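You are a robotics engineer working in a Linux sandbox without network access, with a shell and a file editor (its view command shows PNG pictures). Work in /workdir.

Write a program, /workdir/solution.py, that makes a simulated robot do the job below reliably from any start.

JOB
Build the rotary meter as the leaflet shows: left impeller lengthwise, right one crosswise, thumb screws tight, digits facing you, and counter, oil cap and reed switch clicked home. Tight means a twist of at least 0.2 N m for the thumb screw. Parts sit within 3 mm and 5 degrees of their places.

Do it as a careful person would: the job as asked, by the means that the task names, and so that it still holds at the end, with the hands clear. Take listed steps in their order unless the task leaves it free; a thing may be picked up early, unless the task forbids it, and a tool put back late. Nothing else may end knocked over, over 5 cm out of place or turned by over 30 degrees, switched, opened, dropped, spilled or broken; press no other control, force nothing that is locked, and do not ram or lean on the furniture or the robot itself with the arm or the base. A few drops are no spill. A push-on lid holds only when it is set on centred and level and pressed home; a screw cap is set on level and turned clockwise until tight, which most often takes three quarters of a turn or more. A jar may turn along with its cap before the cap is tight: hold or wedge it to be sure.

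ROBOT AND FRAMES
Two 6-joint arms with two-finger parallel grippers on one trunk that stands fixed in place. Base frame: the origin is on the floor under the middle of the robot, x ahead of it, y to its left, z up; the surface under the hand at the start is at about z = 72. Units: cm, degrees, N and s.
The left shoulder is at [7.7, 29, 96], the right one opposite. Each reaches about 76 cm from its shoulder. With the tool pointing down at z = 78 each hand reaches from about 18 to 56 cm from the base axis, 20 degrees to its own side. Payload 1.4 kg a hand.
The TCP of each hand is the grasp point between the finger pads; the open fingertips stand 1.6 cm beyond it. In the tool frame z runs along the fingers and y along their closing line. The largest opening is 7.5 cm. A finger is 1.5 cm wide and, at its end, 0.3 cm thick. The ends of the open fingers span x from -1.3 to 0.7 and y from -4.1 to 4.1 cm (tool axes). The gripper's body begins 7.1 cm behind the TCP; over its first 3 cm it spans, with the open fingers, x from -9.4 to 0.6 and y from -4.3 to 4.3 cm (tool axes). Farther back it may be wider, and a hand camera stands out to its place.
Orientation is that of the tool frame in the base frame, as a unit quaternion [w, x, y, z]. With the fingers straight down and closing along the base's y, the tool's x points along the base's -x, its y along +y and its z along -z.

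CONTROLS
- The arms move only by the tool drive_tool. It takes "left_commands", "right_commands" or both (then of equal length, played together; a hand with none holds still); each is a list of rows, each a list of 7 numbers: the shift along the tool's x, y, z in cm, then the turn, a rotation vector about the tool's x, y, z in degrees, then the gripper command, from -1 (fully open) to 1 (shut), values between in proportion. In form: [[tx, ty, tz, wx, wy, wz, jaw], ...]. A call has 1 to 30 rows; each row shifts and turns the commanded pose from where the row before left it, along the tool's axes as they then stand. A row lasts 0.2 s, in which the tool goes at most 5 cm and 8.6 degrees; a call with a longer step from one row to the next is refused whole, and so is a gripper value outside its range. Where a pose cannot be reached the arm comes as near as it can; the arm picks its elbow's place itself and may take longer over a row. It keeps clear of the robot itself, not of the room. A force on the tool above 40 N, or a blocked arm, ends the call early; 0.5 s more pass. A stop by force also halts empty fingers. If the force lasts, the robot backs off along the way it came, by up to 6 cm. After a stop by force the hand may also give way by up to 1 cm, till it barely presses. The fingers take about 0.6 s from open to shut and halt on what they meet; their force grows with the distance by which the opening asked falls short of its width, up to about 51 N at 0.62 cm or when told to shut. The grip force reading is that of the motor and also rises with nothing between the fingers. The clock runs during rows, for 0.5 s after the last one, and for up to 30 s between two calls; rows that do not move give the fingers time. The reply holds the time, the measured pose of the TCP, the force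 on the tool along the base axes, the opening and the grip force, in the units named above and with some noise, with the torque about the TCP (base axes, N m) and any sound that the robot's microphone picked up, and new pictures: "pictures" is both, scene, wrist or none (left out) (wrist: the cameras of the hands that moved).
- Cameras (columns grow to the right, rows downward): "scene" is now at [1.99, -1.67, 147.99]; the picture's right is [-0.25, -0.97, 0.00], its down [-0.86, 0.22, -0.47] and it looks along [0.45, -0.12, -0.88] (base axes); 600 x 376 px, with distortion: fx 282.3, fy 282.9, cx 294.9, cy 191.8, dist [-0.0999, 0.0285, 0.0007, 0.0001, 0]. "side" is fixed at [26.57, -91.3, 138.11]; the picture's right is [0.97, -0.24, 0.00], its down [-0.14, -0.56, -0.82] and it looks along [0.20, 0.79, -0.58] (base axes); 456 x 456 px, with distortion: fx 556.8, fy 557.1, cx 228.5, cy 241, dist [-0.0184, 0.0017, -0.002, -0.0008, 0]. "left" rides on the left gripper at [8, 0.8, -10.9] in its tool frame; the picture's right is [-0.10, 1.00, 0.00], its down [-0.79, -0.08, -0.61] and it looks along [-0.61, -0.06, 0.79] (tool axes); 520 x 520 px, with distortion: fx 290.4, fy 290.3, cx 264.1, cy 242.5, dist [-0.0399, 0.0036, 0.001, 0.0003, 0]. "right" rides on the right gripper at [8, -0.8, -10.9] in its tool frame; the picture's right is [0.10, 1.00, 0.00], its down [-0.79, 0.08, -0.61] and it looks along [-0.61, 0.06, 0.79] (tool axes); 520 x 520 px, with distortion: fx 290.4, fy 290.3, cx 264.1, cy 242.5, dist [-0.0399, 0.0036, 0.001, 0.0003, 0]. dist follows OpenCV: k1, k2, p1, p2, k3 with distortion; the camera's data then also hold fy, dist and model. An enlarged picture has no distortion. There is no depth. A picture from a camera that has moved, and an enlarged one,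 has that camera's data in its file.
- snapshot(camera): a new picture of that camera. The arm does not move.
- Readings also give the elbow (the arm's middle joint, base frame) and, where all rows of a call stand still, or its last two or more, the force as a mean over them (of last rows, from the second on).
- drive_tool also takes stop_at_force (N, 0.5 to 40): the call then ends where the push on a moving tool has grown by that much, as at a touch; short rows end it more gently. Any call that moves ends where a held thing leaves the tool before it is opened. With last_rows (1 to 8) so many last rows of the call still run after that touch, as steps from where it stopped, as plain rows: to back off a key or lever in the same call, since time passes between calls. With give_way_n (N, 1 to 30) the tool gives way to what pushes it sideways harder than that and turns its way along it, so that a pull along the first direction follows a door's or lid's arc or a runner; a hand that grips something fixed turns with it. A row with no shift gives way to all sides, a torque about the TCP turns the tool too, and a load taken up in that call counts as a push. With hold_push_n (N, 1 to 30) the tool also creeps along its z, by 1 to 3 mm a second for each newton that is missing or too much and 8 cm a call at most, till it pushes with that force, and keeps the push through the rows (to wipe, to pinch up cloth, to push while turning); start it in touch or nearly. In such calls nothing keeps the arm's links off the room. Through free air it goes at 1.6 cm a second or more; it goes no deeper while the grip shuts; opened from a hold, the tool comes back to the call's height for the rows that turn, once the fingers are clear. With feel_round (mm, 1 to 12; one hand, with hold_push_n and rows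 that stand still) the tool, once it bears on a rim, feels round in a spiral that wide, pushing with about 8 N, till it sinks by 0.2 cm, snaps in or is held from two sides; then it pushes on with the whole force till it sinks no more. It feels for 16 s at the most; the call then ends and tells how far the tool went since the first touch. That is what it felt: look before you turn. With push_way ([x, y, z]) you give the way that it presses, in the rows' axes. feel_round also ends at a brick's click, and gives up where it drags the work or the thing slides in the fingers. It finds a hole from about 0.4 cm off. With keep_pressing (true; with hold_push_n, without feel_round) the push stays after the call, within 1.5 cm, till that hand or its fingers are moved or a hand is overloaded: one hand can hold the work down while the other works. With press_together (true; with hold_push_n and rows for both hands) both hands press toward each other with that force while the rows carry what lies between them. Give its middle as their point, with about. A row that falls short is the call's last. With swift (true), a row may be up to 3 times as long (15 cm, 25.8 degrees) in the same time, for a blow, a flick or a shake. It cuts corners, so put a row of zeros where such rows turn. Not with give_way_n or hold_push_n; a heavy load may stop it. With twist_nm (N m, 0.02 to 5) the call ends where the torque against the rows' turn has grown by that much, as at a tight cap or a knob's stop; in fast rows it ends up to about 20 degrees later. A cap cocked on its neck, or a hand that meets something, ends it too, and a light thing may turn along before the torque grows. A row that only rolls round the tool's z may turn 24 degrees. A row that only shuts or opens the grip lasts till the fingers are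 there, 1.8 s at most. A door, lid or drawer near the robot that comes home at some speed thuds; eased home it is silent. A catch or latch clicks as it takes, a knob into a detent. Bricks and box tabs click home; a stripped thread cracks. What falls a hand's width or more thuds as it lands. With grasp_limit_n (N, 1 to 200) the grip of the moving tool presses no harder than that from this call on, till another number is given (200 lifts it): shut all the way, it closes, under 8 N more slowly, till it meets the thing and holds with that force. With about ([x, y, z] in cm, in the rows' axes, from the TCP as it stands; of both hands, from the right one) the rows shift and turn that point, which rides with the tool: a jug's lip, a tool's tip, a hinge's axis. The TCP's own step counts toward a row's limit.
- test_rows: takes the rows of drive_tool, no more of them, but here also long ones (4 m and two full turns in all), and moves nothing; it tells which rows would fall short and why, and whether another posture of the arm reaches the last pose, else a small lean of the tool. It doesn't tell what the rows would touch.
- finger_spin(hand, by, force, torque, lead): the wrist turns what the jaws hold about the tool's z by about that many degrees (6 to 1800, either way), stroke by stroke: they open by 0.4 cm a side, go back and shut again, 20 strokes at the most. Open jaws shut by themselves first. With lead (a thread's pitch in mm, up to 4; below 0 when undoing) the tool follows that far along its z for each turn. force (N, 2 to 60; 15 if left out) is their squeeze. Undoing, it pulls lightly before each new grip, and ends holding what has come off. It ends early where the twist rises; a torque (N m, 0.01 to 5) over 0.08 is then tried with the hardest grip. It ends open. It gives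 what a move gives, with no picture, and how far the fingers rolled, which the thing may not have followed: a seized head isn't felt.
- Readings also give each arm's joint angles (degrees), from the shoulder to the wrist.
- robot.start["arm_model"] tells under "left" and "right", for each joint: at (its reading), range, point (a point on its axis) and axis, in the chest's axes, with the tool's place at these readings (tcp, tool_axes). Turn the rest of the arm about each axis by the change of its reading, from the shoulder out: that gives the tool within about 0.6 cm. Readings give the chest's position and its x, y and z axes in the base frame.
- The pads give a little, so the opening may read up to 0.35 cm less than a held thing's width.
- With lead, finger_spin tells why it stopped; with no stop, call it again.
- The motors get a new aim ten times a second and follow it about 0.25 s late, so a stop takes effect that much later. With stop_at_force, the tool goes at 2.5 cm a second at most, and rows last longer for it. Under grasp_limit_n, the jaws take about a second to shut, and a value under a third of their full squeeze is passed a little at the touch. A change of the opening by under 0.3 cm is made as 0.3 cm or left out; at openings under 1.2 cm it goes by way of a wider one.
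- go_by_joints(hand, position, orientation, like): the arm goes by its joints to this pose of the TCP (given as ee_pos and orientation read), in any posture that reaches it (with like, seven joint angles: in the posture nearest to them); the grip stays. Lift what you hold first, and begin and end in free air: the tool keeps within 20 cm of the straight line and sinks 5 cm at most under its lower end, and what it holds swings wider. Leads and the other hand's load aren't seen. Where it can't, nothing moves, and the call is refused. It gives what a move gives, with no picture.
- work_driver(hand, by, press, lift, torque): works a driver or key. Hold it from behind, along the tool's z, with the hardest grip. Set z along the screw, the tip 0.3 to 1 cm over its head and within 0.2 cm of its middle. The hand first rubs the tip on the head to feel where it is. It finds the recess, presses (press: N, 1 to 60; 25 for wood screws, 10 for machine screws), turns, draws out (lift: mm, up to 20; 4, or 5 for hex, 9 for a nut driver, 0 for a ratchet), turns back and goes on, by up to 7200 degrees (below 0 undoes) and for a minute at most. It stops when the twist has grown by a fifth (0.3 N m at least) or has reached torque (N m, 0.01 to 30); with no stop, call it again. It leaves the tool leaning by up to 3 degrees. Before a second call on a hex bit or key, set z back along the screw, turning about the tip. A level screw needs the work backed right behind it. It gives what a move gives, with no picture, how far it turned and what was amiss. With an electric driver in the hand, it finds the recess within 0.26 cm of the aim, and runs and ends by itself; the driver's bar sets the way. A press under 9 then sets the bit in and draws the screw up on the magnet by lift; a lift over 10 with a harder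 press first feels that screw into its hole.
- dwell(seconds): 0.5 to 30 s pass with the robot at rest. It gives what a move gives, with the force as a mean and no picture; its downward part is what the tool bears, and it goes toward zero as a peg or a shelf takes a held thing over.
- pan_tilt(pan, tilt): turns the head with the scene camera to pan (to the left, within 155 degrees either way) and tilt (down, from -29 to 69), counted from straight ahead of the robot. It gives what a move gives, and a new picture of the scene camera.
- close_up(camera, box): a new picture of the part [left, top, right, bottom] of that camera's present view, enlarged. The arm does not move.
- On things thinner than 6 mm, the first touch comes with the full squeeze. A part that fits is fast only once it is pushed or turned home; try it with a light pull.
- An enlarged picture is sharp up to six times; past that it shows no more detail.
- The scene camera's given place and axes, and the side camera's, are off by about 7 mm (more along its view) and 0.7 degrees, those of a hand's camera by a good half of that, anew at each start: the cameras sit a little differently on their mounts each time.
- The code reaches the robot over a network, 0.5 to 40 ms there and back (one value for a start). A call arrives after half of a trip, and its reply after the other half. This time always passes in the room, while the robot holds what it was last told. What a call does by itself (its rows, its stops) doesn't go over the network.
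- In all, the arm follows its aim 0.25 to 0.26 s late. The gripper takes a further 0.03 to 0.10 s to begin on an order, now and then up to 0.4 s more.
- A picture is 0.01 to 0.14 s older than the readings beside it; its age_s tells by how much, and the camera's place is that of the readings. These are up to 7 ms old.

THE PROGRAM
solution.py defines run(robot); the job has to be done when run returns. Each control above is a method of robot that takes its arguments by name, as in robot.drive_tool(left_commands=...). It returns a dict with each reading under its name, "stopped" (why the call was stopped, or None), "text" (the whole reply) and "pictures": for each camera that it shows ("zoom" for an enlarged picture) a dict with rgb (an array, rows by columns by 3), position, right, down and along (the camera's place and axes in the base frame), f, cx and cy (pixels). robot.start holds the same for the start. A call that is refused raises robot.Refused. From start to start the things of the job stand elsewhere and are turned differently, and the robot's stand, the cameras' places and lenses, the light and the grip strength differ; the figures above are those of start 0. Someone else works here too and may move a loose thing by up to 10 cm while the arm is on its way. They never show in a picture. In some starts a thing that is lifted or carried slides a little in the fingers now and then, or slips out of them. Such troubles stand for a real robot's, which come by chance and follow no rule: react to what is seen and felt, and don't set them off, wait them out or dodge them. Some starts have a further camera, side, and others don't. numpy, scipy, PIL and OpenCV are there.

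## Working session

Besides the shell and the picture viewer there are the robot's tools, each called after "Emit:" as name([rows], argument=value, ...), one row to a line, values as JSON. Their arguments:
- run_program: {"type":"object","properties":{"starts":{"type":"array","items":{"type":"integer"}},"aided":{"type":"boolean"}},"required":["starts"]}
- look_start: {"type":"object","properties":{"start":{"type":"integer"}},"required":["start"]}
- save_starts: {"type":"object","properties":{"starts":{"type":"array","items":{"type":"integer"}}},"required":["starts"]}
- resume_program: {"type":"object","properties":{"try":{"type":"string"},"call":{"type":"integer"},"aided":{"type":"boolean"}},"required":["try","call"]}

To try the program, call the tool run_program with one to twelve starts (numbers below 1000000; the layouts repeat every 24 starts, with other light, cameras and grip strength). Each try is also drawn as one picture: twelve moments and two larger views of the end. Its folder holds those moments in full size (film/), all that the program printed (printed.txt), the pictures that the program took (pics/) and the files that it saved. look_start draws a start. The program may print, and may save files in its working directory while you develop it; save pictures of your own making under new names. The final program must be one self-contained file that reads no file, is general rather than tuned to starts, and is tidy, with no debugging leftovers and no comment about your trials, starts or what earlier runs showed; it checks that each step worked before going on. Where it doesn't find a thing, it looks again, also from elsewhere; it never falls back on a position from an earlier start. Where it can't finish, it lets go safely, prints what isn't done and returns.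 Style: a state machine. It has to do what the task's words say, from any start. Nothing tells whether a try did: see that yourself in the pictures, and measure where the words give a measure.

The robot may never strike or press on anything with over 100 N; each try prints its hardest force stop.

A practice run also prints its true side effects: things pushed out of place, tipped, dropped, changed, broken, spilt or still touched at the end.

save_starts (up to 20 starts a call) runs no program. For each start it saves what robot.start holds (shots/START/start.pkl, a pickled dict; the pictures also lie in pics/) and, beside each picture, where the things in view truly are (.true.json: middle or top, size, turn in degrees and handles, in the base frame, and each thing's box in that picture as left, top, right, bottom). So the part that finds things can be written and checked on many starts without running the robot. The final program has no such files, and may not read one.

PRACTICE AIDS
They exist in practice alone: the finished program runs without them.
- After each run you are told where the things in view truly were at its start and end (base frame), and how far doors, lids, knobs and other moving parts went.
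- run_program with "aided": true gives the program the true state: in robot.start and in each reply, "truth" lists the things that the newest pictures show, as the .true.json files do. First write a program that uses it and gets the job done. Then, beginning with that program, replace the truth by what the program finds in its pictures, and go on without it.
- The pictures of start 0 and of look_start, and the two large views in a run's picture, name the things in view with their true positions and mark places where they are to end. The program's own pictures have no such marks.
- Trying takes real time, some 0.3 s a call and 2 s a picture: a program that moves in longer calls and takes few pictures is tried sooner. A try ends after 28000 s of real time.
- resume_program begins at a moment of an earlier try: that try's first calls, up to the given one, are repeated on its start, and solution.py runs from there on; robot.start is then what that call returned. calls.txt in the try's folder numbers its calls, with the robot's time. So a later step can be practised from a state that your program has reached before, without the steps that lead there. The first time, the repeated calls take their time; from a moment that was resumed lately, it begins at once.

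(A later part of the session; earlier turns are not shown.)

Emit:
run_program(starts=[120,121,122,123,124,125,126,127,128,129,130,131], aided=false)

```text
start 120: the program ran to its end; ended at 1697 s after 805 calls; force stops 0; side effects: none; picture: runs/032_start120/film.png
truly, at the start (base frame, cm): impeller middle [55.5, 15.0, 77.6], turned -65.0 degrees; dowel pin middle [41.5, 16.0, 74.2], turned -90.0 degrees; ball bearing middle [64.5, 17.8, 72.6], turned -166.0 degrees; timing gear middle [28.4, -3.6, 72.7], turned 30.0 degrees; impeller middle [55.5, 6.0, 77.6], turned -125.0 degrees; dowel pin middle [41.5, 10.5, 74.2], turned -90.0 degrees; ball bearing middle [28.6, 16.5, 72.6], turned 9.0 degrees; timing gear middle [34.8, 16.8, 72.7], turned -134.0 degrees; head plate middle [52.9, -30.1, 72.7], turned -105.0 degrees; magnet coupling middle [56.5, 0.1, 72.6], turned -107.0 degrees; gear cover middle [38.9, -30.9, 74.4], turned 86.0 degrees; thumb screw middle [48.1, 14.8, 76.6], turned -90.0 degrees; thumb screw middle [48.4, 1.5, 73.5], turned 74.0 degrees; oil cap middle [29.6, -14.9, 72.9], turned 25.0 degrees; counter middle [30.8, -41.9, 73.8], turned -8.0 degrees; reed switch middle [40.5, 1.7, 74.0], turned -144.0 degrees
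truly, at the end (base frame, cm): impeller middle [46.5, -8.9, 77.7], turned -90.0 degrees; dowel pin middle [48.3, -15.1, 78.5], turned -90.0 degrees; ball bearing middle [46.5, -12.1, 79.1], turned -81.0 degrees; timing gear middle [46.4, -8.9, 80.4], turned 82.0 degrees; impeller middle [46.5, -12.1, 77.7], turned 179.0 degrees; dowel pin middle [48.3, -5.9, 78.5], turned -101.0 degrees; ball bearing middle [46.5, -8.9, 79.1], turned -59.0 degrees; timing gear middle [46.5, -12.0, 80.4], turned -116.0 degrees; head plate middle [46.5, -10.4, 78.6], turned -90.0 degrees; magnet coupling middle [46.5, -8.9, 81.7], turned -80.0 degrees; gear cover middle [46.5, -10.4, 81.7], turned -90.0 degrees; thumb screw middle [46.1, -5.2, 81.1], turned -106.0 degrees; thumb screw middle [46.1, -15.8, 81.1], turned 29.0 degrees; oil cap middle [47.8, -12.9, 84.2], turned 10.0 degrees; counter middle [46.5, -8.8, 85.1], turned -91.0 degrees; reed switch middle [47.1, -8.8, 87.7], turned -151.0 degrees
Setback: the left ball bearing does not sit right
Setback: the ball bearing has to be taken anew
Setback: the right ball bearing does not sit right
Setback: the thumb screw has to be taken anew
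Setback: the right arm was stopped: out of reach
Setback: the right arm was stopped: stopped in row 11 (right hand): the held thing left the tool; the commanded pose is now the measured one
Setback: the thumb screw does not show
Setback: the thumb screw does not show
Setback: the right arm was stopped: stopped in row 15 (right hand): the held thing left the tool; the commanded pose is now the measured one

start 121: the program ran to its end; ended at 1543 s after 749 calls; force stops 0; side effects: none; picture: runs/032_start121/film.png
truly, at the start (base frame, cm): impeller middle [70.3, 3.5, 73.1], turned 110.0 degrees; dowel pin middle [46.5, 6.0, 74.2], turned -90.0 degrees; ball bearing middle [35.5, -20.8, 72.6], turned 26.0 degrees; timing gear middle [37.6, -14.4, 72.7], turned 39.0 degrees; impeller middle [63.4, -15.0, 73.1], turned 16.0 degrees; dowel pin middle [46.5, 0.5, 74.2], turned -90.0 degrees; ball bearing middle [34.1, -26.0, 72.6], turned 32.0 degrees; timing gear middle [61.1, -25.7, 72.7], turned -54.0 degrees; head plate middle [49.6, -43.2, 72.7], turned 78.0 degrees; magnet coupling middle [39.7, 0.8, 72.6], turned 57.0 degrees; gear cover middle [43.5, -25.9, 74.5], turned 99.0 degrees; thumb screw middle [53.1, 4.8, 76.6], turned -90.0 degrees; thumb screw middle [52.6, -9.8, 72.8], turned -70.0 degrees; oil cap middle [32.1, -31.6, 72.9], turned -141.0 degrees; counter middle [39.4, -44.4, 73.8], turned 164.0 degrees; reed switch middle [41.3, -7.6, 74.0], turned 81.0 degrees
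truly, at the end (base frame, cm): impeller middle [51.5, -22.1, 77.7], turned 180.0 degrees; dowel pin middle [53.3, -25.1, 78.5], turned -129.0 degrees; ball bearing middle [51.5, -18.9, 79.1], turned 57.0 degrees; timing gear middle [51.5, -18.9, 80.4], turned -106.0 degrees; impeller middle [51.5, -18.9, 77.7], turned 90.0 degrees; dowel pin middle [53.3, -15.9, 78.5], turned -94.0 degrees; ball bearing middle [51.5, -22.1, 79.1], turned -79.0 degrees; timing gear middle [51.5, -22.1, 80.4], turned -7.0 degrees; head plate middle [51.4, -20.6, 78.6], turned -90.0 degrees; magnet coupling middle [51.5, -18.9, 81.7], turned 64.0 degrees; gear cover middle [51.5, -20.6, 81.7], turned -90.0 degrees; thumb screw middle [51.1, -15.2, 81.1], turned -157.0 degrees; thumb screw middle [51.1, -25.8, 81.1], turned -61.0 degrees; oil cap middle [52.8, -23.1, 84.2], turned 29.0 degrees; counter middle [51.5, -19.0, 85.1], turned -90.0 degrees; reed switch middle [52.1, -19.0, 87.7], turned 67.0 degrees
Setback: the impeller has to be taken anew
Setback: the impeller has to be taken anew
Setback: the thumb screw has to be taken anew
Setback: the counter is not where it was seen

start 122: the program ran to its end; ended at 1566 s after 757 calls; force stops 0; side effects: none; picture: runs/032_start122/film.png
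truly, at the start (base frame, cm): impeller middle [71.7, 19.9, 76.7], turned 28.0 degrees; dowel pin middle [41.5, 21.0, 74.2], turned -90.0 degrees; ball bearing middle [28.6, 8.1, 72.6], turned -109.0 degrees; timing gear middle [28.5, -6.3, 72.7], turned -12.0 degrees; impeller middle [56.1, 0.7, 73.1], turned 176.0 degrees; dowel pin middle [41.5, 15.5, 74.2], turned -90.0 degrees; ball bearing middle [46.8, -16.9, 72.6], turned 0.0 degrees; timing gear middle [30.0, -32.0, 72.7], turned 89.0 degrees; head plate middle [55.4, -28.1, 72.7], turned -123.0 degrees; magnet coupling middle [29.8, 13.8, 72.6], turned -100.0 degrees; gear cover middle [56.4, -12.1, 74.4], turned 66.0 degrees; thumb screw middle [49.0, 23.6, 73.9], turned -144.0 degrees; thumb screw middle [48.1, 10.8, 76.6], turned -90.0 degrees; oil cap middle [35.1, -4.5, 72.9], turned -117.0 degrees; counter middle [35.5, -22.3, 73.8], turned -135.0 degrees; reed switch middle [37.8, 6.1, 74.0], turned -3.0 degrees
truly, at the end (base frame, cm): impeller middle [46.5, -4.0, 77.7], turned 90.0 degrees; dowel pin middle [48.3, -10.1, 78.5], turned 169.0 degrees; ball bearing middle [46.5, -4.0, 79.1], turned -174.0 degrees; timing gear middle [46.5, -7.2, 80.4], turned -133.0 degrees; impeller middle [46.5, -7.2, 77.7], turned 0.0 degrees; dowel pin middle [48.3, -0.9, 78.5], turned -147.0 degrees; ball bearing middle [46.4, -7.2, 79.1], turned -3.0 degrees; timing gear middle [46.5, -4.0, 80.4], turned 168.0 degrees; head plate middle [46.4, -5.5, 78.6], turned -90.0 degrees; magnet coupling middle [46.5, -3.9, 81.7], turned -153.0 degrees; gear cover middle [46.4, -5.6, 81.7], turned -90.0 degrees; thumb screw middle [46.1, -10.8, 81.1], turned 54.0 degrees; thumb screw middle [46.1, -0.2, 81.1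], turned -101.0 degrees; oil cap middle [47.7, -8.1, 84.2], turned -126.0 degrees; counter middle [46.4, -4.0, 85.1], turned -90.0 degrees; reed switch middle [47.0, -4.0, 87.7], turned -11.0 degrees
Setback: the impeller has to be taken anew
Setback: the left ball bearing does not sit right
Setback: the gear cover has to be taken anew
Setback: the gear cover is not where it was seen

start 123: the program ran to its end; ended at 1701 s after 826 calls; force stops 0; side effects: rm counter on the floor; picture: runs/032_start123/film.png
truly, at the start (base frame, cm): impeller middle [65.5, 10.0, 77.6], turned -65.0 degrees; dowel pin middle [51.5, 11.0, 74.2], turned -90.0 degrees; ball bearing middle [41.7, -2.4, 72.6], turned -57.0 degrees; timing gear middle [38.2, 10.6, 72.7], turned 27.0 degrees; impeller middle [63.9, -9.4, 73.1], turned -180.0 degrees; dowel pin middle [51.5, 5.5, 74.2], turned -90.0 degrees; ball bearing middle [37.9, -7.3, 72.6], turned 30.0 degrees; timing gear middle [41.6, -12.7, 72.7], turned -14.0 degrees; head plate middle [64.7, -38.4, 72.7], turned -50.0 degrees; magnet coupling middle [37.7, -27.8, 72.6], turned 167.0 degrees; gear cover middle [47.3, -27.0, 74.5], turned 71.0 degrees; thumb screw middle [58.1, 9.8, 76.6], turned -90.0 degrees; thumb screw middle [58.1, 0.8, 76.6], turned -90.0 degrees; oil cap middle [36.8, -23.4, 72.9], turned -10.0 degrees; counter middle [49.5, -42.1, 73.8], turned -127.0 degrees; reed switch middle [47.0, -6.0, 74.0], turned 90.0 degrees
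truly, at the end (base frame, cm): impeller middle [56.5, -14.0, 77.7], turned -89.0 degrees; dowel pin middle [58.3, -20.1, 78.5], turned -101.0 degrees; ball bearing middle [56.5, -14.0, 79.1], turned -95.0 degrees; timing gear middle [56.5, -17.1, 80.4], turned 52.0 degrees; impeller middle [56.5, -17.1, 77.7], turned -1.0 degrees; dowel pin middle [58.3, -10.9, 78.5], turned -124.0 degrees; ball bearing middle [56.5, -17.1, 79.1], turned -83.0 degrees; timing gear middle [56.5, -14.0, 80.4], turned 78.0 degrees; head plate middle [56.4, -15.6, 78.6], turned -90.0 degrees; magnet coupling middle [56.5, -14.0, 81.7], turned -136.0 degrees; gear cover middle [56.4, -15.6, 81.7], turned -90.0 degrees; thumb screw middle [56.1, -20.8, 81.1], turned -164.0 degrees; thumb screw middle [56.1, -10.2, 81.1], turned -158.0 degrees; oil cap middle [57.7, -18.1, 84.2], turned 110.0 degrees; counter middle [39.0, -13.2, 1.8], turned -155.0 degrees; reed switch middle [55.9, -14.4, 86.1], turned 106.0 degrees
Setback: the impeller has to be taken anew
Setback: the head plate has to be taken anew
Setback: the gear cover has to be taken anew
Setback: the right arm was stopped: stopped in row 14 (right hand): the held thing left the tool; the commanded pose is now the measured one
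Setback: the right arm was stopped: stopped in row 19 (right hand): the held thing left the tool; the commanded pose is now the measured one
Setback: the oil cap is not where it was seen
Setback: the reed switch does not sit right
Setback: no hand gets at the reed switch
Setback: no hand gets at the reed switch
Not done: reed switch

start 124: the program ran to its end; ended at 1492 s after 731 calls; force stops 0; side effects: none; picture: runs/032_start124/film.png
truly, at the start (base frame, cm): impeller middle [60.5, 5.0, 77.6], turned -65.0 degrees; dowel pin middle [46.5, 6.0, 74.2], turned -90.0 degrees; ball bearing middle [32.6, -11.8, 72.6], turned 92.0 degrees; timing gear middle [41.2, -23.9, 72.7], turned 60.0 degrees; impeller middle [61.8, -12.2, 76.7], turned 76.0 degrees; dowel pin middle [46.5, 0.5, 74.2], turned -90.0 degrees; ball bearing middle [35.2, -19.8, 72.6], turned -167.0 degrees; timing gear middle [50.9, -32.6, 72.7], turned 127.0 degrees; head plate middle [62.3, -28.1, 72.7], turned -108.0 degrees; magnet coupling middle [40.2, -13.2, 72.6], turned 121.0 degrees; gear cover middle [56.1, -44.6, 74.4], turned -81.0 degrees; thumb screw middle [53.1, 4.8, 76.6], turned -90.0 degrees; thumb screw middle [52.6, -9.3, 72.8], turned 95.0 degrees; oil cap middle [39.0, -35.6, 72.9], turned -68.0 degrees; counter middle [44.8, -39.1, 73.8], turned 172.0 degrees; reed switch middle [44.3, -13.3, 74.0], turned -175.0 degrees
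truly, at the end (base frame, cm): impeller middle [51.5, -22.1, 77.7], turned 0.0 degrees; dowel pin middle [53.3, -25.1, 78.5], turned -100.0 degrees; ball bearing middle [51.5, -18.9, 79.1], turned 31.0 degrees; timing gear middle [51.5, -18.9, 80.4], turned 94.0 degrees; impeller middle [51.5, -18.9, 77.7], turned 91.0 degrees; dowel pin middle [53.3, -15.9, 78.5], turned -89.0 degrees; ball bearing middle [51.5, -22.1, 79.1], turned 122.0 degrees; timing gear middle [51.5, -22.2, 80.4], turned 103.0 degrees; head plate middle [51.5, -20.5, 78.6], turned -90.0 degrees; magnet coupling middle [51.5, -18.9, 81.7], turned 134.0 degrees; gear cover middle [51.5, -20.5, 81.7], turned -90.0 degrees; thumb screw middle [51.1, -15.2, 81.1], turned -159.0 degrees; thumb screw middle [51.1, -25.8, 81.1], turned 66.0 degrees; oil cap middle [52.8, -23.0, 84.2], turned -44.0 degrees; counter middle [51.5, -18.9, 85.1], turned -90.0 degrees; reed switch middle [52.1, -18.9, 87.7], turned -173.0 degrees
Setback: the head plate had to be turned round first
Setback: the thumb screw has to be taken anew

start 125: the program ran to its end; ended at 1635 s after 751 calls; force stops 0; side effects: none; picture: runs/032_start125/film.png
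truly, at the start (base frame, cm): impeller middle [55.5, 20.0, 77.6], turned -65.0 degrees; dowel pin middle [41.5, 21.0, 74.2], turned -90.0 degrees; ball bearing middle [28.5, 6.1, 72.6], turned 143.0 degrees; timing gear middle [26.8, -1.6, 72.7], turned 135.0 degrees; impeller middle [49.8, 5.2, 76.7], turned -62.0 degrees; dowel pin middle [41.5, 15.5, 74.2], turned -90.0 degrees; ball bearing middle [38.9, 2.1, 72.6], turned -33.0 degrees; timing gear middle [33.7, 0.4, 72.7], turned 57.0 degrees; head plate middle [65.6, -33.1, 72.7], turned -178.0 degrees; magnet coupling middle [48.7, -17.8, 72.6], turned 103.0 degrees; gear cover middle [40.9, -27.6, 74.4], turned -129.0 degrees; thumb screw middle [48.1, 19.8, 76.6], turned -90.0 degrees; thumb screw middle [48.1, 10.8, 76.6], turned -90.0 degrees; oil cap middle [35.0, -15.2, 72.9], turned -88.0 degrees; counter middle [28.6, -21.5, 73.8], turned -77.0 degrees; reed switch middle [44.3, 4.1, 74.0], turned 83.0 degrees
truly, at the end (base frame, cm): impeller middle [46.5, -7.1, 77.7], turned 180.0 degrees; dowel pin middle [48.3, -10.1, 78.5], turned -171.0 degrees; ball bearing middle [46.4, -3.9, 79.1], turned 70.0 degrees; timing gear middle [46.5, -7.1, 80.4], turned 3.0 degrees; impeller middle [46.5, -3.9, 77.7], turned -90.0 degrees; dowel pin middle [48.3, -0.9, 78.5], turned -148.0 degrees; ball bearing middle [46.4, -7.1, 79.1], turned -96.0 degrees; timing gear middle [46.4, -3.9, 80.4], turned 24.0 degrees; head plate middle [46.4, -5.5, 78.6], turned -90.0 degrees; magnet coupling middle [46.5, -3.9, 81.7], turned 41.0 degrees; gear cover middle [46.5, -5.5, 81.7], turned -90.0 degrees; thumb screw middle [46.1, -0.2, 81.1], turned -129.0 degrees; thumb screw middle [46.1, -10.8, 81.1], turned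 -126.0 degrees; oil cap middle [47.8, -8.0, 84.2], turned -89.0 degrees; counter middle [46.5, -3.9, 85.1], turned -90.0 degrees; reed switch middle [47.1, -3.9, 87.7], turned 163.0 degrees
Setback: the right ball bearing does not sit right
Setback: the left arm was stopped: stopped in row 23 (left hand): the held thing left the tool; the commanded pose is now the measured one

start 126: the program ran to its end; ended at 1528 s after 717 calls; force stops 0; side effects: none; picture: runs/032_start126/film.png
truly, at the start (base frame, cm): impeller middle [50.5, 15.0, 77.6], turned -65.0 degrees; dowel pin middle [36.5, 16.0, 74.2], turned -90.0 degrees; ball bearing middle [29.3, -9.1, 72.6], turned 19.0 degrees; timing gear middle [53.5, -17.3, 72.7], turned -22.0 degrees; impeller middle [50.5, 6.0, 77.6], turned -125.0 degrees; dowel pin middle [36.5, 10.5, 74.2], turned -90.0 degrees; ball bearing middle [23.0, -11.6, 72.6], turned -69.0 degrees; timing gear middle [30.7, 4.0, 72.7], turned 96.0 degrees; head plate middle [48.5, -32.6, 72.7], turned 95.0 degrees; magnet coupling middle [22.6, 1.4, 72.6], turned -122.0 degrees; gear cover middle [39.3, -30.9, 74.4], turned -90.0 degrees; thumb screw middle [43.1, 14.8, 76.6], turned -90.0 degrees; thumb screw middle [54.8, -3.1, 72.8], turned -54.0 degrees; oil cap middle [24.1, -18.9, 72.9], turned 56.0 degrees; counter middle [24.7, -37.3, 73.8], turned -13.0 degrees; reed switch middle [36.3, -4.9, 74.1], turned -148.0 degrees
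truly, at the end (base frame, cm): impeller middle [41.5, -8.9, 77.7], turned -90.0 degrees; dowel pin middle [43.3, -15.1, 78.5], turned -58.0 degrees; ball bearing middle [41.5, -8.9, 79.1], turned -33.0 degrees; timing gear middle [41.5, -12.1, 80.4], turned -3.0 degrees; impeller middle [41.5, -12.1, 77.7], turned -180.0 degrees; dowel pin middle [43.3, -5.9, 78.5], turned -128.0 degrees; ball bearing middle [41.5, -12.1, 79.1], turned 171.0 degrees; timing gear middle [41.5, -8.9, 80.4], turned 121.0 degrees; head plate middle [41.5, -10.4, 78.6], turned -90.0 degrees; magnet coupling middle [41.5, -8.9, 81.7], turned -42.0 degrees; gear cover middle [41.6, -10.5, 81.7], turned -90.0 degrees; thumb screw middle [41.1, -5.2, 81.1], turned -131.0 degrees; thumb screw middle [41.1, -15.8, 81.1], turned 122.0 degrees; oil cap middle [42.9, -13.0, 84.2], turned -33.0 degrees; counter middle [41.6, -8.9, 85.1], turned -90.0 degrees; reed switch middle [42.2, -8.9, 87.7], turned -99.0 degrees
Setback: the ball bearing is not where it was seen
Setback: the left ball bearing does not sit right
Setback: the right ball bearing does not sit right
Setback: the thumb screw has to be taken anew
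Setback: the right arm was stopped: out of reach

start 127: the program ran to its end; ended at 1607 s after 766 calls; force stops 0; side effects: none; picture: runs/032_start127/film.png
truly, at the start (base frame, cm): impeller middle [55.5, 15.0, 77.6], turned -65.0 degrees; dowel pin middle [41.5, 16.0, 74.2], turned -90.0 degrees; ball bearing middle [35.3, -12.9, 72.6], turned 168.0 degrees; timing gear middle [36.1, -26.2, 72.7], turned 77.0 degrees; impeller middle [54.2, 0.4, 76.7], turned 45.0 degrees; dowel pin middle [41.5, 10.5, 74.2], turned -90.0 degrees; ball bearing middle [27.5, -16.0, 72.6], turned -105.0 degrees; timing gear middle [32.7, 10.7, 72.7], turned 142.0 degrees; head plate middle [53.4, -23.7, 72.8], turned 88.0 degrees; magnet coupling middle [40.3, -11.6, 72.7], turned 2.0 degrees; gear cover middle [44.9, -36.3, 74.4], turned -87.0 degrees; thumb screw middle [48.1, 14.8, 76.6], turned -90.0 degrees; thumb screw middle [48.1, 5.8, 76.6], turned -90.0 degrees; oil cap middle [30.2, -21.4, 72.9], turned 69.0 degrees; counter middle [33.5, -35.9, 73.8], turned -138.0 degrees; reed switch middle [32.6, -5.5, 74.0], turned 91.0 degrees
truly, at the end (base frame, cm): impeller middle [46.5, -8.9, 77.7], turned -91.0 degrees; dowel pin middle [48.3, -15.1, 78.5], turned -100.0 degrees; ball bearing middle [46.5, -8.9, 79.1], turned 38.0 degrees; timing gear middle [46.5, -8.9, 80.4], turned -132.0 degrees; impeller middle [46.5, -12.1, 77.7], turned 1.0 degrees; dowel pin middle [48.3, -5.9, 78.5], turned -101.0 degrees; ball bearing middle [46.5, -12.1, 79.1], turned 124.0 degrees; timing gear middle [46.4, -12.1, 80.4], turned 104.0 degrees; head plate middle [46.5, -10.5, 78.6], turned -90.0 degrees; magnet coupling middle [46.5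, -8.9, 81.7], turned -55.0 degrees; gear cover middle [46.5, -10.5, 81.7], turned -90.0 degrees; thumb screw middle [46.1, -5.2, 81.1], turned -111.0 degrees; thumb screw middle [46.1, -15.8, 81.1], turned -132.0 degrees; oil cap middle [47.8, -13.0, 84.2], turned 59.0 degrees; counter middle [46.5, -8.9, 85.1], turned -90.0 degrees; reed switch middle [47.1, -8.9, 87.7], turned 29.0 degrees
Setback: the right ball bearing does not sit right
Setback: the right arm was stopped: stopped in row 24 (right hand): the held thing left the tool; the commanded pose is now the measured one
Setback: the right arm was stopped: stopped in row 14 (right hand): the held thing left the tool; the commanded pose is now the measured one
Setback: the right arm was stopped: stopped in row 20 (right hand): the held thing left the tool; the commanded pose is now the measured one

start 128: the program ran to its end; ended at 1921 s after 851 calls; force stops 0; side effects: none; picture: runs/032_start128/film.png
truly, at the start (base frame, cm): impeller middle [60.5, 10.0, 77.6], turned -65.0 degrees; dowel pin middle [46.5, 11.0, 74.2], turned -90.0 degrees; ball bearing middle [41.1, -6.0, 72.6], turned -93.0 degrees; timing gear middle [58.4, -28.3, 72.7], turned 142.0 degrees; impeller middle [64.6, -7.8, 76.7], turned -41.0 degrees; dowel pin middle [46.5, 5.5, 74.2], turned -90.0 degrees; ball bearing middle [33.7, 5.0, 72.6], turned 116.0 degrees; timing gear middle [40.7, -10.9, 72.7], turned -161.0 degrees; head plate middle [61.0, -40.8, 72.7], turned -124.0 degrees; magnet coupling middle [36.1, -17.3, 72.6], turned 58.0 degrees; gear cover middle [45.3, -39.3, 74.4], turned 66.0 degrees; thumb screw middle [53.1, 9.8, 76.6], turned -90.0 degrees; thumb screw middle [54.9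, -2.9, 73.8], turned 35.0 degrees; oil cap middle [44.5, -27.4, 72.9], turned 174.0 degrees; counter middle [34.7, -32.2, 73.8], turned 162.0 degrees; reed switch middle [49.2, -6.5, 72.8], turned 11.0 degrees
truly, at the end (base frame, cm): impeller middle [51.5, -13.9, 77.7], turned -90.0 degrees; dowel pin middle [53.2, -20.1, 78.5], turned -99.0 degrees; ball bearing middle [51.5, -17.0, 79.1], turned 179.0 degrees; timing gear middle [51.5, -13.9, 80.4], turned -146.0 degrees; impeller middle [51.5, -17.1, 77.7], turned 0.0 degrees; dowel pin middle [53.3, -10.9, 78.5], turned -102.0 degrees; ball bearing middle [51.5, -13.9, 79.1], turned 64.0 degrees; timing gear middle [51.5, -17.1, 80.4], turned -173.0 degrees; head plate middle [51.5, -15.4, 78.6], turned -90.0 degrees; magnet coupling middle [51.5, -13.9, 81.7], turned -15.0 degrees; gear cover middle [51.4, -15.5, 81.7], turned -90.0 degrees; thumb screw middle [51.1, -10.2, 81.1], turned -112.0 degrees; thumb screw middle [51.1, -20.8, 81.1], turned 80.0 degrees; oil cap middle [52.7, -18.0, 84.2], turned -147.0 degrees; counter middle [51.5, -13.9, 85.1], turned -90.0 degrees; reed switch middle [52.1, -13.9, 87.7], turned 46.0 degrees
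Setback: the head plate had to be turned round first
Setback: the left ball bearing does not sit right
Setback: the right arm was stopped: stopped in row 7 (right hand): the held thing left the tool; the commanded pose is now the measured one
Setback: the right arm was stopped: stopped in row 8 (right hand): the held thing left the tool; the commanded pose is now the measured one
Setback: the right arm was stopped: stopped in row 8 (right hand): the held thing left the tool; the commanded pose is now the measured one
Setback: the thumb screw has to be taken anew
Setback: the right arm was stopped: stopped in row 22 (right hand): the held thing left the tool; the commanded pose is now the measured one

start 129: the program ran to its end; ended at 1461 s after 731 calls; force stops 0; side effects: none; picture: runs/032_start129/film.png
truly, at the start (base frame, cm): impeller middle [28.3, 62.2, 75.0], turned -122.0 degrees; dowel pin middle [25.1, 47.7, 74.2], turned -45.0 degrees; ball bearing middle [34.2, 31.7, 72.6], turned 47.0 degrees; timing gear middle [56.4, 41.6, 72.7], turned 138.0 degrees; impeller middle [42.1, 50.6, 77.6], turned -80.0 degrees; dowel pin middle [29.0, 43.8, 74.2], turned -45.0 degrees; ball bearing middle [25.4, 36.9, 72.6], turned -73.0 degrees; timing gear middle [49.5, 46.8, 72.7], turned 61.0 degrees; head plate middle [66.6, 23.0, 72.7], turned -44.0 degrees; magnet coupling middle [31.2, 18.1, 72.6], turned -135.0 degrees; gear cover middle [47.7, 18.3, 74.5], turned -95.0 degrees; thumb screw middle [30.6, 51.6, 76.6], turned -45.0 degrees; thumb screw middle [37.0, 45.2, 76.6], turned -45.0 degrees; oil cap middle [48.5, 4.6, 72.9], turned -172.0 degrees; counter middle [56.5, 5.5, 73.8], turned -26.0 degrees; reed switch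 middle [40.5, 33.6, 74.1], turned -177.0 degrees
truly, at the end (base frame, cm): impeller middle [48.6, 31.4, 77.7], turned 45.0 degrees; dowel pin middle [51.9, 30.5, 78.5], turned 105.0 degrees; ball bearing middle [46.3, 33.7, 79.1], turned -154.0 degrees; timing gear middle [48.6, 31.4, 80.4], turned 134.0 degrees; impeller middle [46.3, 33.7, 77.7], turned -45.0 degrees; dowel pin middle [45.4, 37.1, 78.5], turned -155.0 degrees; ball bearing middle [48.6, 31.4, 79.1], turned -102.0 degrees; timing gear middle [46.3, 33.7, 80.4], turned 56.0 degrees; head plate middle [47.4, 32.6, 78.6], turned -45.0 degrees; magnet coupling middle [46.3, 33.7, 81.7], turned -4.0 degrees; gear cover middle [47.4, 32.5, 81.7], turned -45.0 degrees; thumb screw middle [50.8, 28.5, 81.1], turned 138.0 degrees; thumb screw middle [43.3, 36.0, 81.1], turned -51.0 degrees; oil cap middle [50.1, 31.7, 84.2], turned 160.0 degrees; counter middle [46.3, 33.6, 85.1], turned -45.0 degrees; reed switch middle [46.7, 34.0, 87.7], turned -158.0 degrees
Setback: the impeller has to be taken anew
Setback: the timing gear is not where it was seen

start 130: the program ran to its end; ended at 1780 s after 815 calls; force stops 0; side effects: none; picture: runs/032_start130/film.png
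truly, at the start (base frame, cm): impeller middle [64.9, 10.4, 73.1], turned 72.0 degrees; dowel pin middle [41.5, 16.0, 74.2], turned -90.0 degrees; ball bearing middle [31.3, -9.7, 72.6], turned -11.0 degrees; timing gear middle [37.3, -10.3, 72.7], turned 104.0 degrees; impeller middle [56.7, -2.9, 73.1], turned 75.0 degrees; dowel pin middle [41.5, 10.5, 74.2], turned -90.0 degrees; ball bearing middle [27.9, 14.8, 72.6], turned -100.0 degrees; timing gear middle [59.0, -17.6, 72.7], turned -4.0 degrees; head plate middle [49.7, -29.5, 72.7], turned -97.0 degrees; magnet coupling middle [30.3, -1.8, 72.6], turned -141.0 degrees; gear cover middle [37.3, -18.9, 74.5], turned -171.0 degrees; thumb screw middle [48.1, 14.8, 76.6], turned -90.0 degrees; thumb screw middle [48.1, 5.8, 76.6], turned -90.0 degrees; oil cap middle [30.1, -27.3, 72.9], turned -72.0 degrees; counter middle [31.3, -35.5, 73.8], turned 59.0 degrees; reed switch middle [60.6, -1.3, 72.7], turned 103.0 degrees
truly, at the end (base frame, cm): impeller middle [46.5, -12.1, 77.7], turned 180.0 degrees; dowel pin middle [48.3, -15.1, 78.5], turned -101.0 degrees; ball bearing middle [46.5, -8.9, 79.1], turned -86.0 degrees; timing gear middle [46.6, -12.1, 80.4], turned -87.0 degrees; impeller middle [46.5, -8.9, 77.7], turned 89.0 degrees; dowel pin middle [48.3, -5.9, 78.5], turned -101.0 degrees; ball bearing middle [46.5, -12.1, 79.1], turned 159.0 degrees; timing gear middle [46.5, -8.9, 80.4], turned 41.0 degrees; head plate middle [46.5, -10.5, 78.6], turned -90.0 degrees; magnet coupling middle [46.5, -8.9, 81.7], turned 151.0 degrees; gear cover middle [46.4, -10.5, 81.7], turned -90.0 degrees; thumb screw middle [46.1, -5.2, 81.1], turned -101.0 degrees; thumb screw middle [46.1, -15.8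, 81.1], turned -147.0 degrees; oil cap middle [47.7, -13.0, 84.2], turned -66.0 degrees; counter middle [46.4, -8.9, 85.1], turned -90.0 degrees; reed switch middle [47.0, -8.9, 87.7], turned -36.0 degrees
Setback: the impeller has to be taken anew
Setback: the impeller is not where it was seen
Setback: the impeller has to be taken anew
Setback: the left ball bearing does not sit right
Setback: the right ball bearing does not sit right
Setback: the reed switch has to be taken anew

start 131: the program ran to its end; ended at 1297 s after 641 calls; force stops 0; side effects: none; picture: runs/032_start131/film.png
truly, at the start (base frame, cm): impeller middle [55.5, 5.0, 77.6], turned -65.0 degrees; dowel pin middle [41.5, 6.0, 74.2], turned -90.0 degrees; ball bearing middle [33.0, -4.9, 72.6], turned 155.0 degrees; timing gear middle [54.6, -21.9, 72.7], turned 55.0 degrees; impeller middle [55.3, -8.9, 76.7], turned 10.0 degrees; dowel pin middle [41.5, 0.5, 74.2], turned -90.0 degrees; ball bearing middle [33.4, -13.9, 72.6], turned 55.0 degrees; timing gear middle [31.8, -21.6, 72.7], turned 98.0 degrees; head plate middle [48.2, -47.7, 72.7], turned -52.0 degrees; magnet coupling middle [59.8, -13.9, 72.6], turned -119.0 degrees; gear cover middle [42.1, -34.7, 74.4], turned -9.0 degrees; thumb screw middle [48.1, 4.8, 76.6], turned -90.0 degrees; thumb screw middle [34.7, -15.3, 72.8], turned 69.0 degrees; oil cap middle [29.1, -33.9, 72.9], turned 149.0 degrees; counter middle [32.2, -49.4, 73.8], turned -112.0 degrees; reed switch middle [40.5, -19.5, 74.0], turned -118.0 degrees
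truly, at the end (base frame, cm): impeller middle [46.5, -22.1, 77.7], turned -1.0 degrees; dowel pin middle [48.3, -25.1, 78.5], turned -32.0 degrees; ball bearing middle [46.4, -18.9, 79.1], turned 88.0 degrees; timing gear middle [54.6, -21.9, 72.7], turned 55.0 degrees; impeller middle [46.5, -18.9, 77.7], turned 90.0 degrees; dowel pin middle [48.3, -15.9, 78.5], turned 149.0 degrees; ball bearing middle [46.5, -22.1, 79.1], turned 86.0 degrees; timing gear middle [46.5, -22.1, 80.4], turned 175.0 degrees; head plate middle [46.5, -20.5, 78.6], turned -90.0 degrees; magnet coupling middle [46.5, -18.9, 80.3], turned -113.0 degrees; gear cover middle [46.6, -20.5, 81.7], turned -90.0 degrees; thumb screw middle [46.1, -15.2, 81.1], turned -150.0 degrees; thumb screw middle [46.1, -25.8, 81.1], turned 15.0 degrees; oil cap middle [47.9, -23.0, 84.2], turned 172.0 degrees; counter middle [46.6, -18.9, 85.1], turned -90.0 degrees; reed switch middle [47.2, -18.9, 87.7], turned -44.0 degrees
Setback: the timing gear lies a little differently
```

```bash
cd /workdir; ls; wc -l src/*; cat runs/032_start123/printed.txt; cat runs/032_start131/printed.txt
```

```text
am.py
bias.py
build.py
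cal.pkl
cal1.py
ckl.py
det.py
dev.py
devlog.py
ed.py
exp
fing.py
fnd.py
g9.py
geo.py
gfit.py
kin0.py
lag.py
lagw.py
lay
lg.sh
lib.py
mont.py
mv.py
p2.py
p3.py
pics
plan.py
plot.py
pr.py
pr2.py
pr3.py
pr4.py
probeD.pkl
probeT.pkl
psum.py
py
q.py
rep
replay.py
runs
sb.sh
sh.py
shots
sk.py
sk2.py
sk3.py
sk4.py
sk5.py
sol_v1.py
solution.py
src
start0
su.py
sv.py
sv2.py
tg.py
top.py
tq.py
tr.py
tru.py
vw.py
    92 src/a_geom.py
    73 src/b_kin.py
   139 src/c_shape.py
   332 src/d_parts.py
   374 src/e_picture.py
   158 src/f_belief.py
   289 src/g_arm.py
   345 src/h_plan.py
   257 src/i_scene.py
   351 src/j_transfer.py
   195 src/k_job.py
  2605 total
Setback: the impeller has to be taken anew
Setback: the head plate has to be taken anew
Setback: the gear cover has to be taken anew
Setback: the right arm was stopped: stopped in row 14 (right hand): the held thing left the tool; the commanded pose is now the measured one
Setback: the right arm was stopped: stopped in row 19 (right hand): the held thing left the tool; the commanded pose is now the measured one
Setback: the oil cap is not where it was seen
Setback: the reed switch does not sit right
Setback: no hand gets at the reed switch
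Setback: no hand gets at the reed switch
Not done: reed switch
Setback: the timing gear lies a little differently
```

```bash
cd /workdir; cat src/j_transfer.py
```

```text
# ---------------------------------------------------------------------------
# One hand at work on one part
# ---------------------------------------------------------------------------

class Handling:
    """Gets the fingers round a part and off it again, and sees whether it sits at its place."""

    def __init__(self, scene, plan):
        self.scene, self.plan = scene, plan
        self.arm, self.part, self.place = plan.arm, plan.part, plan.place
        self.width, self.opening = plan.grip.width, WIDEST

    @property
    def holding(self):
        return abs(self.arm.width - self.width) < 0.45 and self.arm.width > 0.15

    @property
    def seat(self):
        return self.scene.pose_of(self.place) @ self.plan.spin

    def goal(self):
        """Where the tool is bound for."""
        return self._tool_at_part()

    def _tool_at_part(self):
        return off_the_table(skewed(self.part.pose @ self.plan.grasp, self.plan.skew), Hand(self.opening))

    def _descent(self, goal, point):
        exact = self.part.kind.folds or abs(self.plan.grasp[2, 2]) < 0.8
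        return Descent(self.arm, goal, point, roll=bool(exact))

    def _overhang(self, tool):
        """By how much the part rises over the fingertips."""
        return self.part.corners[:, 2].max() - apply(tool, Hand(self.opening).tips)[:, 2].min()

    def _look_at_part(self, margin=0.8, slack=0.25):
        turned = self.part.pose[:3, :3]
        return self.scene.look_at(self.arm, self.part, margin, doubt((slack, slack, 0.05), (1, 1, 13 * slack), turned))

    def _insist_on_part(self):
        if not self._look_at_part():
            raise Mishap(f"the {self.part.kind.name} is no longer where it was")

    def _look_at_place(self):
        if self.place in LEAFLET_STEPS:
            self.scene.look_at_meter(self.arm.camera)
        if self.place.name == "rack":
            self.scene.look_at(self.arm, self.scene.rack)

    def approach(self):
        """Hovers over the part. Tells whether it shows there."""
        arm, part, span = self.arm, self.part, self.plan.grip.span(self.plan.skew)
        self.scene.make_way_for(arm)
        arm.anchor()
        self.opening = self.scene.clutter(part).opening(skewed(part.pose @ self.plan.grasp, self.plan.skew), span)
        arm.open_to(span + 2 * AMPLE_ROOM)
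        descent = self._descent(self._tool_at_part, PINCH)
        self.scene.travel(arm, descent.ideal(self._overhang(self._tool_at_part()) + 2.2))
        return self._look_at_part(1.8, 0.6)

    def surround(self):
        """Lowers the open fingers to both sides of the part; with little room, they line up over its top first."""
        descent, top = self._descent(self._tool_at_part, PINCH), self._overhang(self._tool_at_part())
        room, via = (self.opening - self.plan.grip.span(self.plan.skew)) / 2, []
        self.arm.open_to(self.opening)
        descent.square(top + 1.7, 0, 1.5)
        if room < 0.9 * AMPLE_ROOM:
            descent.line_up(top, 0.7, self._insist_on_part, 0.07 + 0.25 * room)
            via = [descent.dipped(top - 0.2)]
        above = min(0.5, 0.1 + room) / (1 + 3 * length(descent.way[:2]))
        descent.line_up(0, above, self._insist_on_part, 0.1, *(via or [descent.plumb(top + 0.3)]))
        for allowed in (0.13, 0.13, 0.13, 0.3, 0.35):
            if descent.height > allowed:
                self.arm.ease(descent.dipped(0))
        if descent.height > 0.35:
            raise Mishap(f"the fingers do not get down to the {self.part.kind.name}")

    def rise(self, height, point=PINCH, pace=0.9):
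        start = self.arm.pose
        self.arm.ease(self._descent(lambda: start, point).plumb(height), pace=pace)

    def withdraw(self):
        self.rise(max(self._overhang(self.arm.pose), 0) + 1.2)

    def gap_to_seat(self):
        """Looks for the part at its place, and at the gates over it. Gives its shift and turn from there."""
        scene, part = self.scene, self.part
        self._look_at_place()
        for height in (0, *(height for height, _ in self.place.gates[::-1])):
            frame = shift(z=height) @ inverse(scene.meter.pose) @ self.seat
            part.put(frame, doubt((0.06, 0.06, 0.15), (1.5, 1.5, 3)), scene.meter)
            if scene.look_at(self.arm, part, 1.2, doubt((0.15, 0.15, 0.6), (3, 3, 6))):
                return gap_between(self.seat, part.pose)
        return None

    def is_seated(self, gap):
        turned = abs(gap[5]) if self.part.kind.folds else 0
        high = 0.25 if self.place.drop or self.place.thread else 0.38
        return length(gap[:2]) < 0.27 and gap[2] < high and length(gap[3:5]) < 4.5 * DEG and turned < 4 * DEG


class Shove(Handling):
    """Swings a long part round on the table, with the closed fingers."""

    def sweep(self):
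        arm, descent = self.arm, self._descent(self._tool_at_part, PINCH)
        self.opening = 0.0
        arm.work_fingers(self.opening)
        descent.line_up(0, 0.3, self._look_at_part, 0.25, descent.plumb(2))
        path = arm.linkage.joints(self.part.pose @ self.plan.sweep)
        self.part.frame, self.part.found = self.place.frame, False
        arm.follow(timed(arm.linkage, np.vstack([arm.joints, path]), 3), free=False)
        arm.ease((arm.joints + path[-2]) / 2)
        self.rise(3.5)


def likeliest_spot(sight, misses):
    """Where to try next for a gate that was not at some spots. Pictures tell least along the line of sight."""
    def catches(spot):
        return np.exp(-(length(spots - spot) / 0.14) ** 4)

    spots = np.mgrid[-0.5:0.5:21j, -0.5:0.5:21j].reshape(2, -1).T
    spread = 0.1 ** 2 * np.eye(2) + 0.2 ** 2 * np.outer(sight, sight)
    odds = (1 + (spots @ np.linalg.inv(spread) * spots).sum(1)) ** -2.0
    for miss in misses:
        odds *= 1 - 0.9 * catches(miss)
    return spots[(catches(spots[:, None]) @ odds).argmax()]


class Transfer(Handling):
    """Takes a part and sets it at a place."""

    TRIES_AT_A_GATE = 8

    def __init__(self, scene, plan):
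        super().__init__(scene, plan)
        self.hop = (0, 0)
        self.origin = None      # the tool's pose where it took the part
        self.lifts = 0

    def goal(self):
        return self._tool_at_place() if self.arm.held else self._tool_at_part()

    def _tool_at_place(self):
        return shift(*self.hop) @ self.seat @ inverse(self.part.frame)

    def _setting(self, level=0.0):
        return self._descent(self._tool_at_place, apply(self.part.frame, level * UP))

    def _slip(self, size):
        """By how much the part may shift and turn about the point where it is pinched, most of all along the pads."""
        change, root = adjoint(inverse(self.part.frame) @ pose(PINCH)), np.sqrt(size)
        return change @ doubt(0.06 * np.r_[size, root, size], (1.5 * root, 2 * size, 2 * root)) @ change.T

    def _look_at_held(self, slips=(3, 9)):
        """Allows for ever more slip, as long as the part shows less well than it did."""
        part = self.part
        looks = (self.scene.look_at(self.arm, part, max(0.75, slip / 4), self._slip(slip) if slip else None,
                                    least=0.86 * part.match * (slip < slips[-1])) for slip in slips)
        if not self.holding or not any(looks):
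            raise Mishap(f"the {part.kind.name} is not in the fingers as it was")

    def _look_at_both(self):
        self._look_at_held((0, 3, 9))
        self._look_at_place()

    def grip(self):
        arm, part, plan = self.arm, self.part, self.plan
        if plan.grip.advance:
            farther = pose(plan.grip.advance * part.pose[:3, 2]) @ self._tool_at_part()
            arm.ease(self._descent(lambda: farther, PINCH).plumb(0), pace=0.45, free=False)
        arm.work_fingers(0)
        if not self.holding:
            raise Mishap(f"the fingers missed the {part.kind.name}")
        part.frame = inverse(part.parent.pose) @ skewed(part.pose @ plan.grasp, plan.skew) @ inverse(plan.grasp)
        part.hand_to(arm)
        part.built, part.handled, arm.held, self.origin = None, True, part, arm.pose
        part.frame[1, 3] -= apply(part.frame @ plan.grasp, PINCH)[1]
        part.loosen(self._slip(1 + 3 * (abs(plan.skew) + plan.grip.advance)))

    def lift(self):
        self.lifts += 1
        self.rise(2.5, self.part.frame[:3, 3], 0.6)
        self._look_at_held()

    def carry(self):
        place = self.place
        self.hop = (0, 0)
        self.scene.travel(self.arm, self._setting().ideal(place.clear + 2, place.entry / 2))
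        self.part.loosen(self._slip(0.3))
        self._look_at_held()
        self._look_at_place()

    def insert(self):
        place = self.place
        self._setting().square(place.clear + 1.6, 0.6 * place.entry, 1.0)
        for height, level in place.gates:
            self._thread(height, level)
        self.hop = (0, 0)
        if not place.clicks:
            self._sink()
        if place.play:
            self._centre()

    def _sink(self):
        place, arm, descent = self.place, self.arm, self._setting()
        for count in range(3):
            if descent.height > place.drop + 0.15:
                arm.ease(descent.plumb(place.drop or -0.2), pace=0.45, free=False)
            if place.push and descent.height > place.drop + min(place.leeway, 0.6):
                arm.press(place.push, descent.point, 2)
            if descent.height < place.drop + place.leeway + 0.15 * count:
                return
        raise Mishap(f"the {place.kind.name} sticks {descent.height:.1f} cm above its place")

    def _centre(self):
        """Eases a piece up again, till it has been set down in the middle of its play."""
        descent = self._setting()
        tolerance = 0.3 if self.place.clicks else 0.09
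        for count in range(3):
            self._look_at_both()
            gap, level = gap_between(self.seat, self.part.pose), descent.height
            if max(length(gap[:2]) / tolerance, abs(gap[5]) / (1.2 * DEG)) < 1.2 + 0.4 * count:
                return
            descent.line_up(level + 0.05, 0.3, self._look_at_both, tolerance)
            self.arm.ease(descent.dipped(level - 0.2), pace=0.45, free=False)

    def _thread(self, height, level):
        """Gets a level of the part through the gate at a height. Past the first gate it can't be swung aside."""
        place, arm = self.place, self.arm
        descent, misses = self._setting(level), []
        while len(misses) < self.TRIES_AT_A_GATE:
            self.hop = likeliest_spot(unit(apply(self.part.pose, level * UP) - arm.camera.pose[:3, 3])[:2], misses)
            if height == place.entry:
                descent.line_up(height, 0.7, self._look_at_both, 0.07)
            else:
                arm.ease(descent.plumb(height + 0.5), pace=0.6)
                self._look_at_both()
                descent.trim(descent.height, 0.08, 3)
            arm.heard_click = False
            first = descent.dipped(height - 0.4) if height == place.entry else descent.plumb(height)
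            arm.ease(first, descent.plumb(height - 0.85), free=False)
            if descent.height > height - 0.3:
                arm.press(min(place.push, 3), descent.point, 0 if place.kind is SCREW else 2)
            if descent.height < height - 0.3:
                return
            misses.append(apply(self.part.pose - self.seat, level * UP)[:2])
            arm.ease(descent.plumb(height + 1.0))
        raise Mishap(f"the {place.kind.name} does not go in")

    def press_home(self):
        place, arm, descent = self.place, self.arm, self._setting()
        if place.clicks:
            with contextlib.suppress(Stopped):
                for force in itertools.takewhile(lambda _: not arm.heard_click, (10, 15, 22, 30)):
                    arm.press(force, descent.point)
        elif place.push and not place.drop and descent.height > 0.08:
            arm.press(place.push, descent.point)
        arm.relax()

    def is_seated(self, gap):
        return super().is_seated(gap) and (self.arm.heard_click or not self.place.clicks)

    def disown(self):
        self.part.hand_to(self.scene.meter)
        self.arm.held = None

    def release(self):
        self.opening = max(self.scene.clutter().opening(self.arm.pose, self.width), 1.5)
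        self.disown()
        self.arm.work_fingers(self.opening)
        self.withdraw()

    def put_back(self):
        descent = self._descent(lambda: self.origin, PINCH)
        self.scene.travel(self.arm, descent.ideal(3))
        self.arm.ease(descent.plumb(0), pace=0.45, free=False)
        self.part.doubtful = bool(self.part.kind.tumbles)
        self.release()

    def tamp(self):
        """Presses a ring down its shaft, with a fingertip on each side of the shaft."""
        part, arm = self.part, self.arm
        tips = Hand(0).tips.mean(0)
        tool = pose(2 * part.shape.middle, self.plan.grasp[:3, :3]) @ pose(-tips)
        descent = self._descent(lambda: part.pose @ tool, tips)
        descent.line_up(0.3, 0.5, self._insist_on_part, 0.1)
        arm.work_fingers(1.3)
        arm.ease(descent.plumb(-0.4), pace=0.45, free=False)
        arm.press(7, tips, 1)
        arm.relax()
        arm.work_fingers(self.opening)
        self.withdraw()


class Tightening(Handling):
    """Turns a thumb screw down, stroke by stroke. The grip is limited, so that the fingers slip before it strips."""

    PITCH = 0.1
    TIGHT, MOST_TWIST = 0.24, 0.65      # N m

    def __init__(self, scene, plan, sweep):
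        super().__init__(scene, plan)
        self.sweep, self.squeeze = sweep, 38

    def _stroke(self, height, end, **options):
        """Turns the hand about the screw, up to a clockwise angle from where the strokes begin."""
        arm = self.arm
        start = -yaw_of(inverse(self.seat) @ arm.pose @ inverse(self.plan.grasp))
        tools = shift(z=height) @ self.seat @ turn("z", -np.linspace(start, end, 20)[1:]) @ self.plan.grasp
        path = timed(arm.linkage, np.vstack([arm.joints, arm.linkage.joints(tools)]), 17)
        arm.follow([arm.joints] * 2 + list(path), rest=1, free=False, **options)

    def _turn(self, height):
        """One stroke clockwise. Gives the twist that is read at its end."""
        self.arm.open_to(0)
        try:
            self._stroke(height, self.sweep, grasp_limit_n=self.squeeze, twist_nm=self.MOST_TWIST)
        except Stopped:
            if not re.search("twist|torque", self.arm.reply["stopped"] or ""):
                raise
            return np.inf
        if not self.holding:
            raise Mishap("the fingers have slipped off the thumb screw")
        return self.arm.reading("wrist_torque")[2]

    def turn_down(self):
        """Tells whether the twist has risen in two strokes running, or in three where that comes early."""
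        sinks = self.PITCH * self.sweep / (2 * np.pi)
        height = np.clip(gap_between(self.seat, self.part.pose)[2], 0, self.place.thread)
        easy, hard = [0.1], 0
        for _ in range(int((height + 0.5) / sinks)):
            twist = self._turn(height)
            hard = hard + 1 if twist > np.median(easy) + self.TIGHT else 0
            if hard == 2 + (height > 0.15):
                return True
            if twist > np.median(easy) + self.TIGHT / 2:
                self.squeeze += 0 if hard else 4
                self.arm.work_fingers(self.width + 1.6)
            else:
                easy.append(twist)
                height = max(height - sinks, 0)
                self.arm.open_to(self.width + 1.6)
            self._stroke(height, 0)
        return False

    def release(self):
        self.arm.work_fingers(self.opening, grasp_limit_n=UNLIMITED_GRIP)
        self.withdraw()
```

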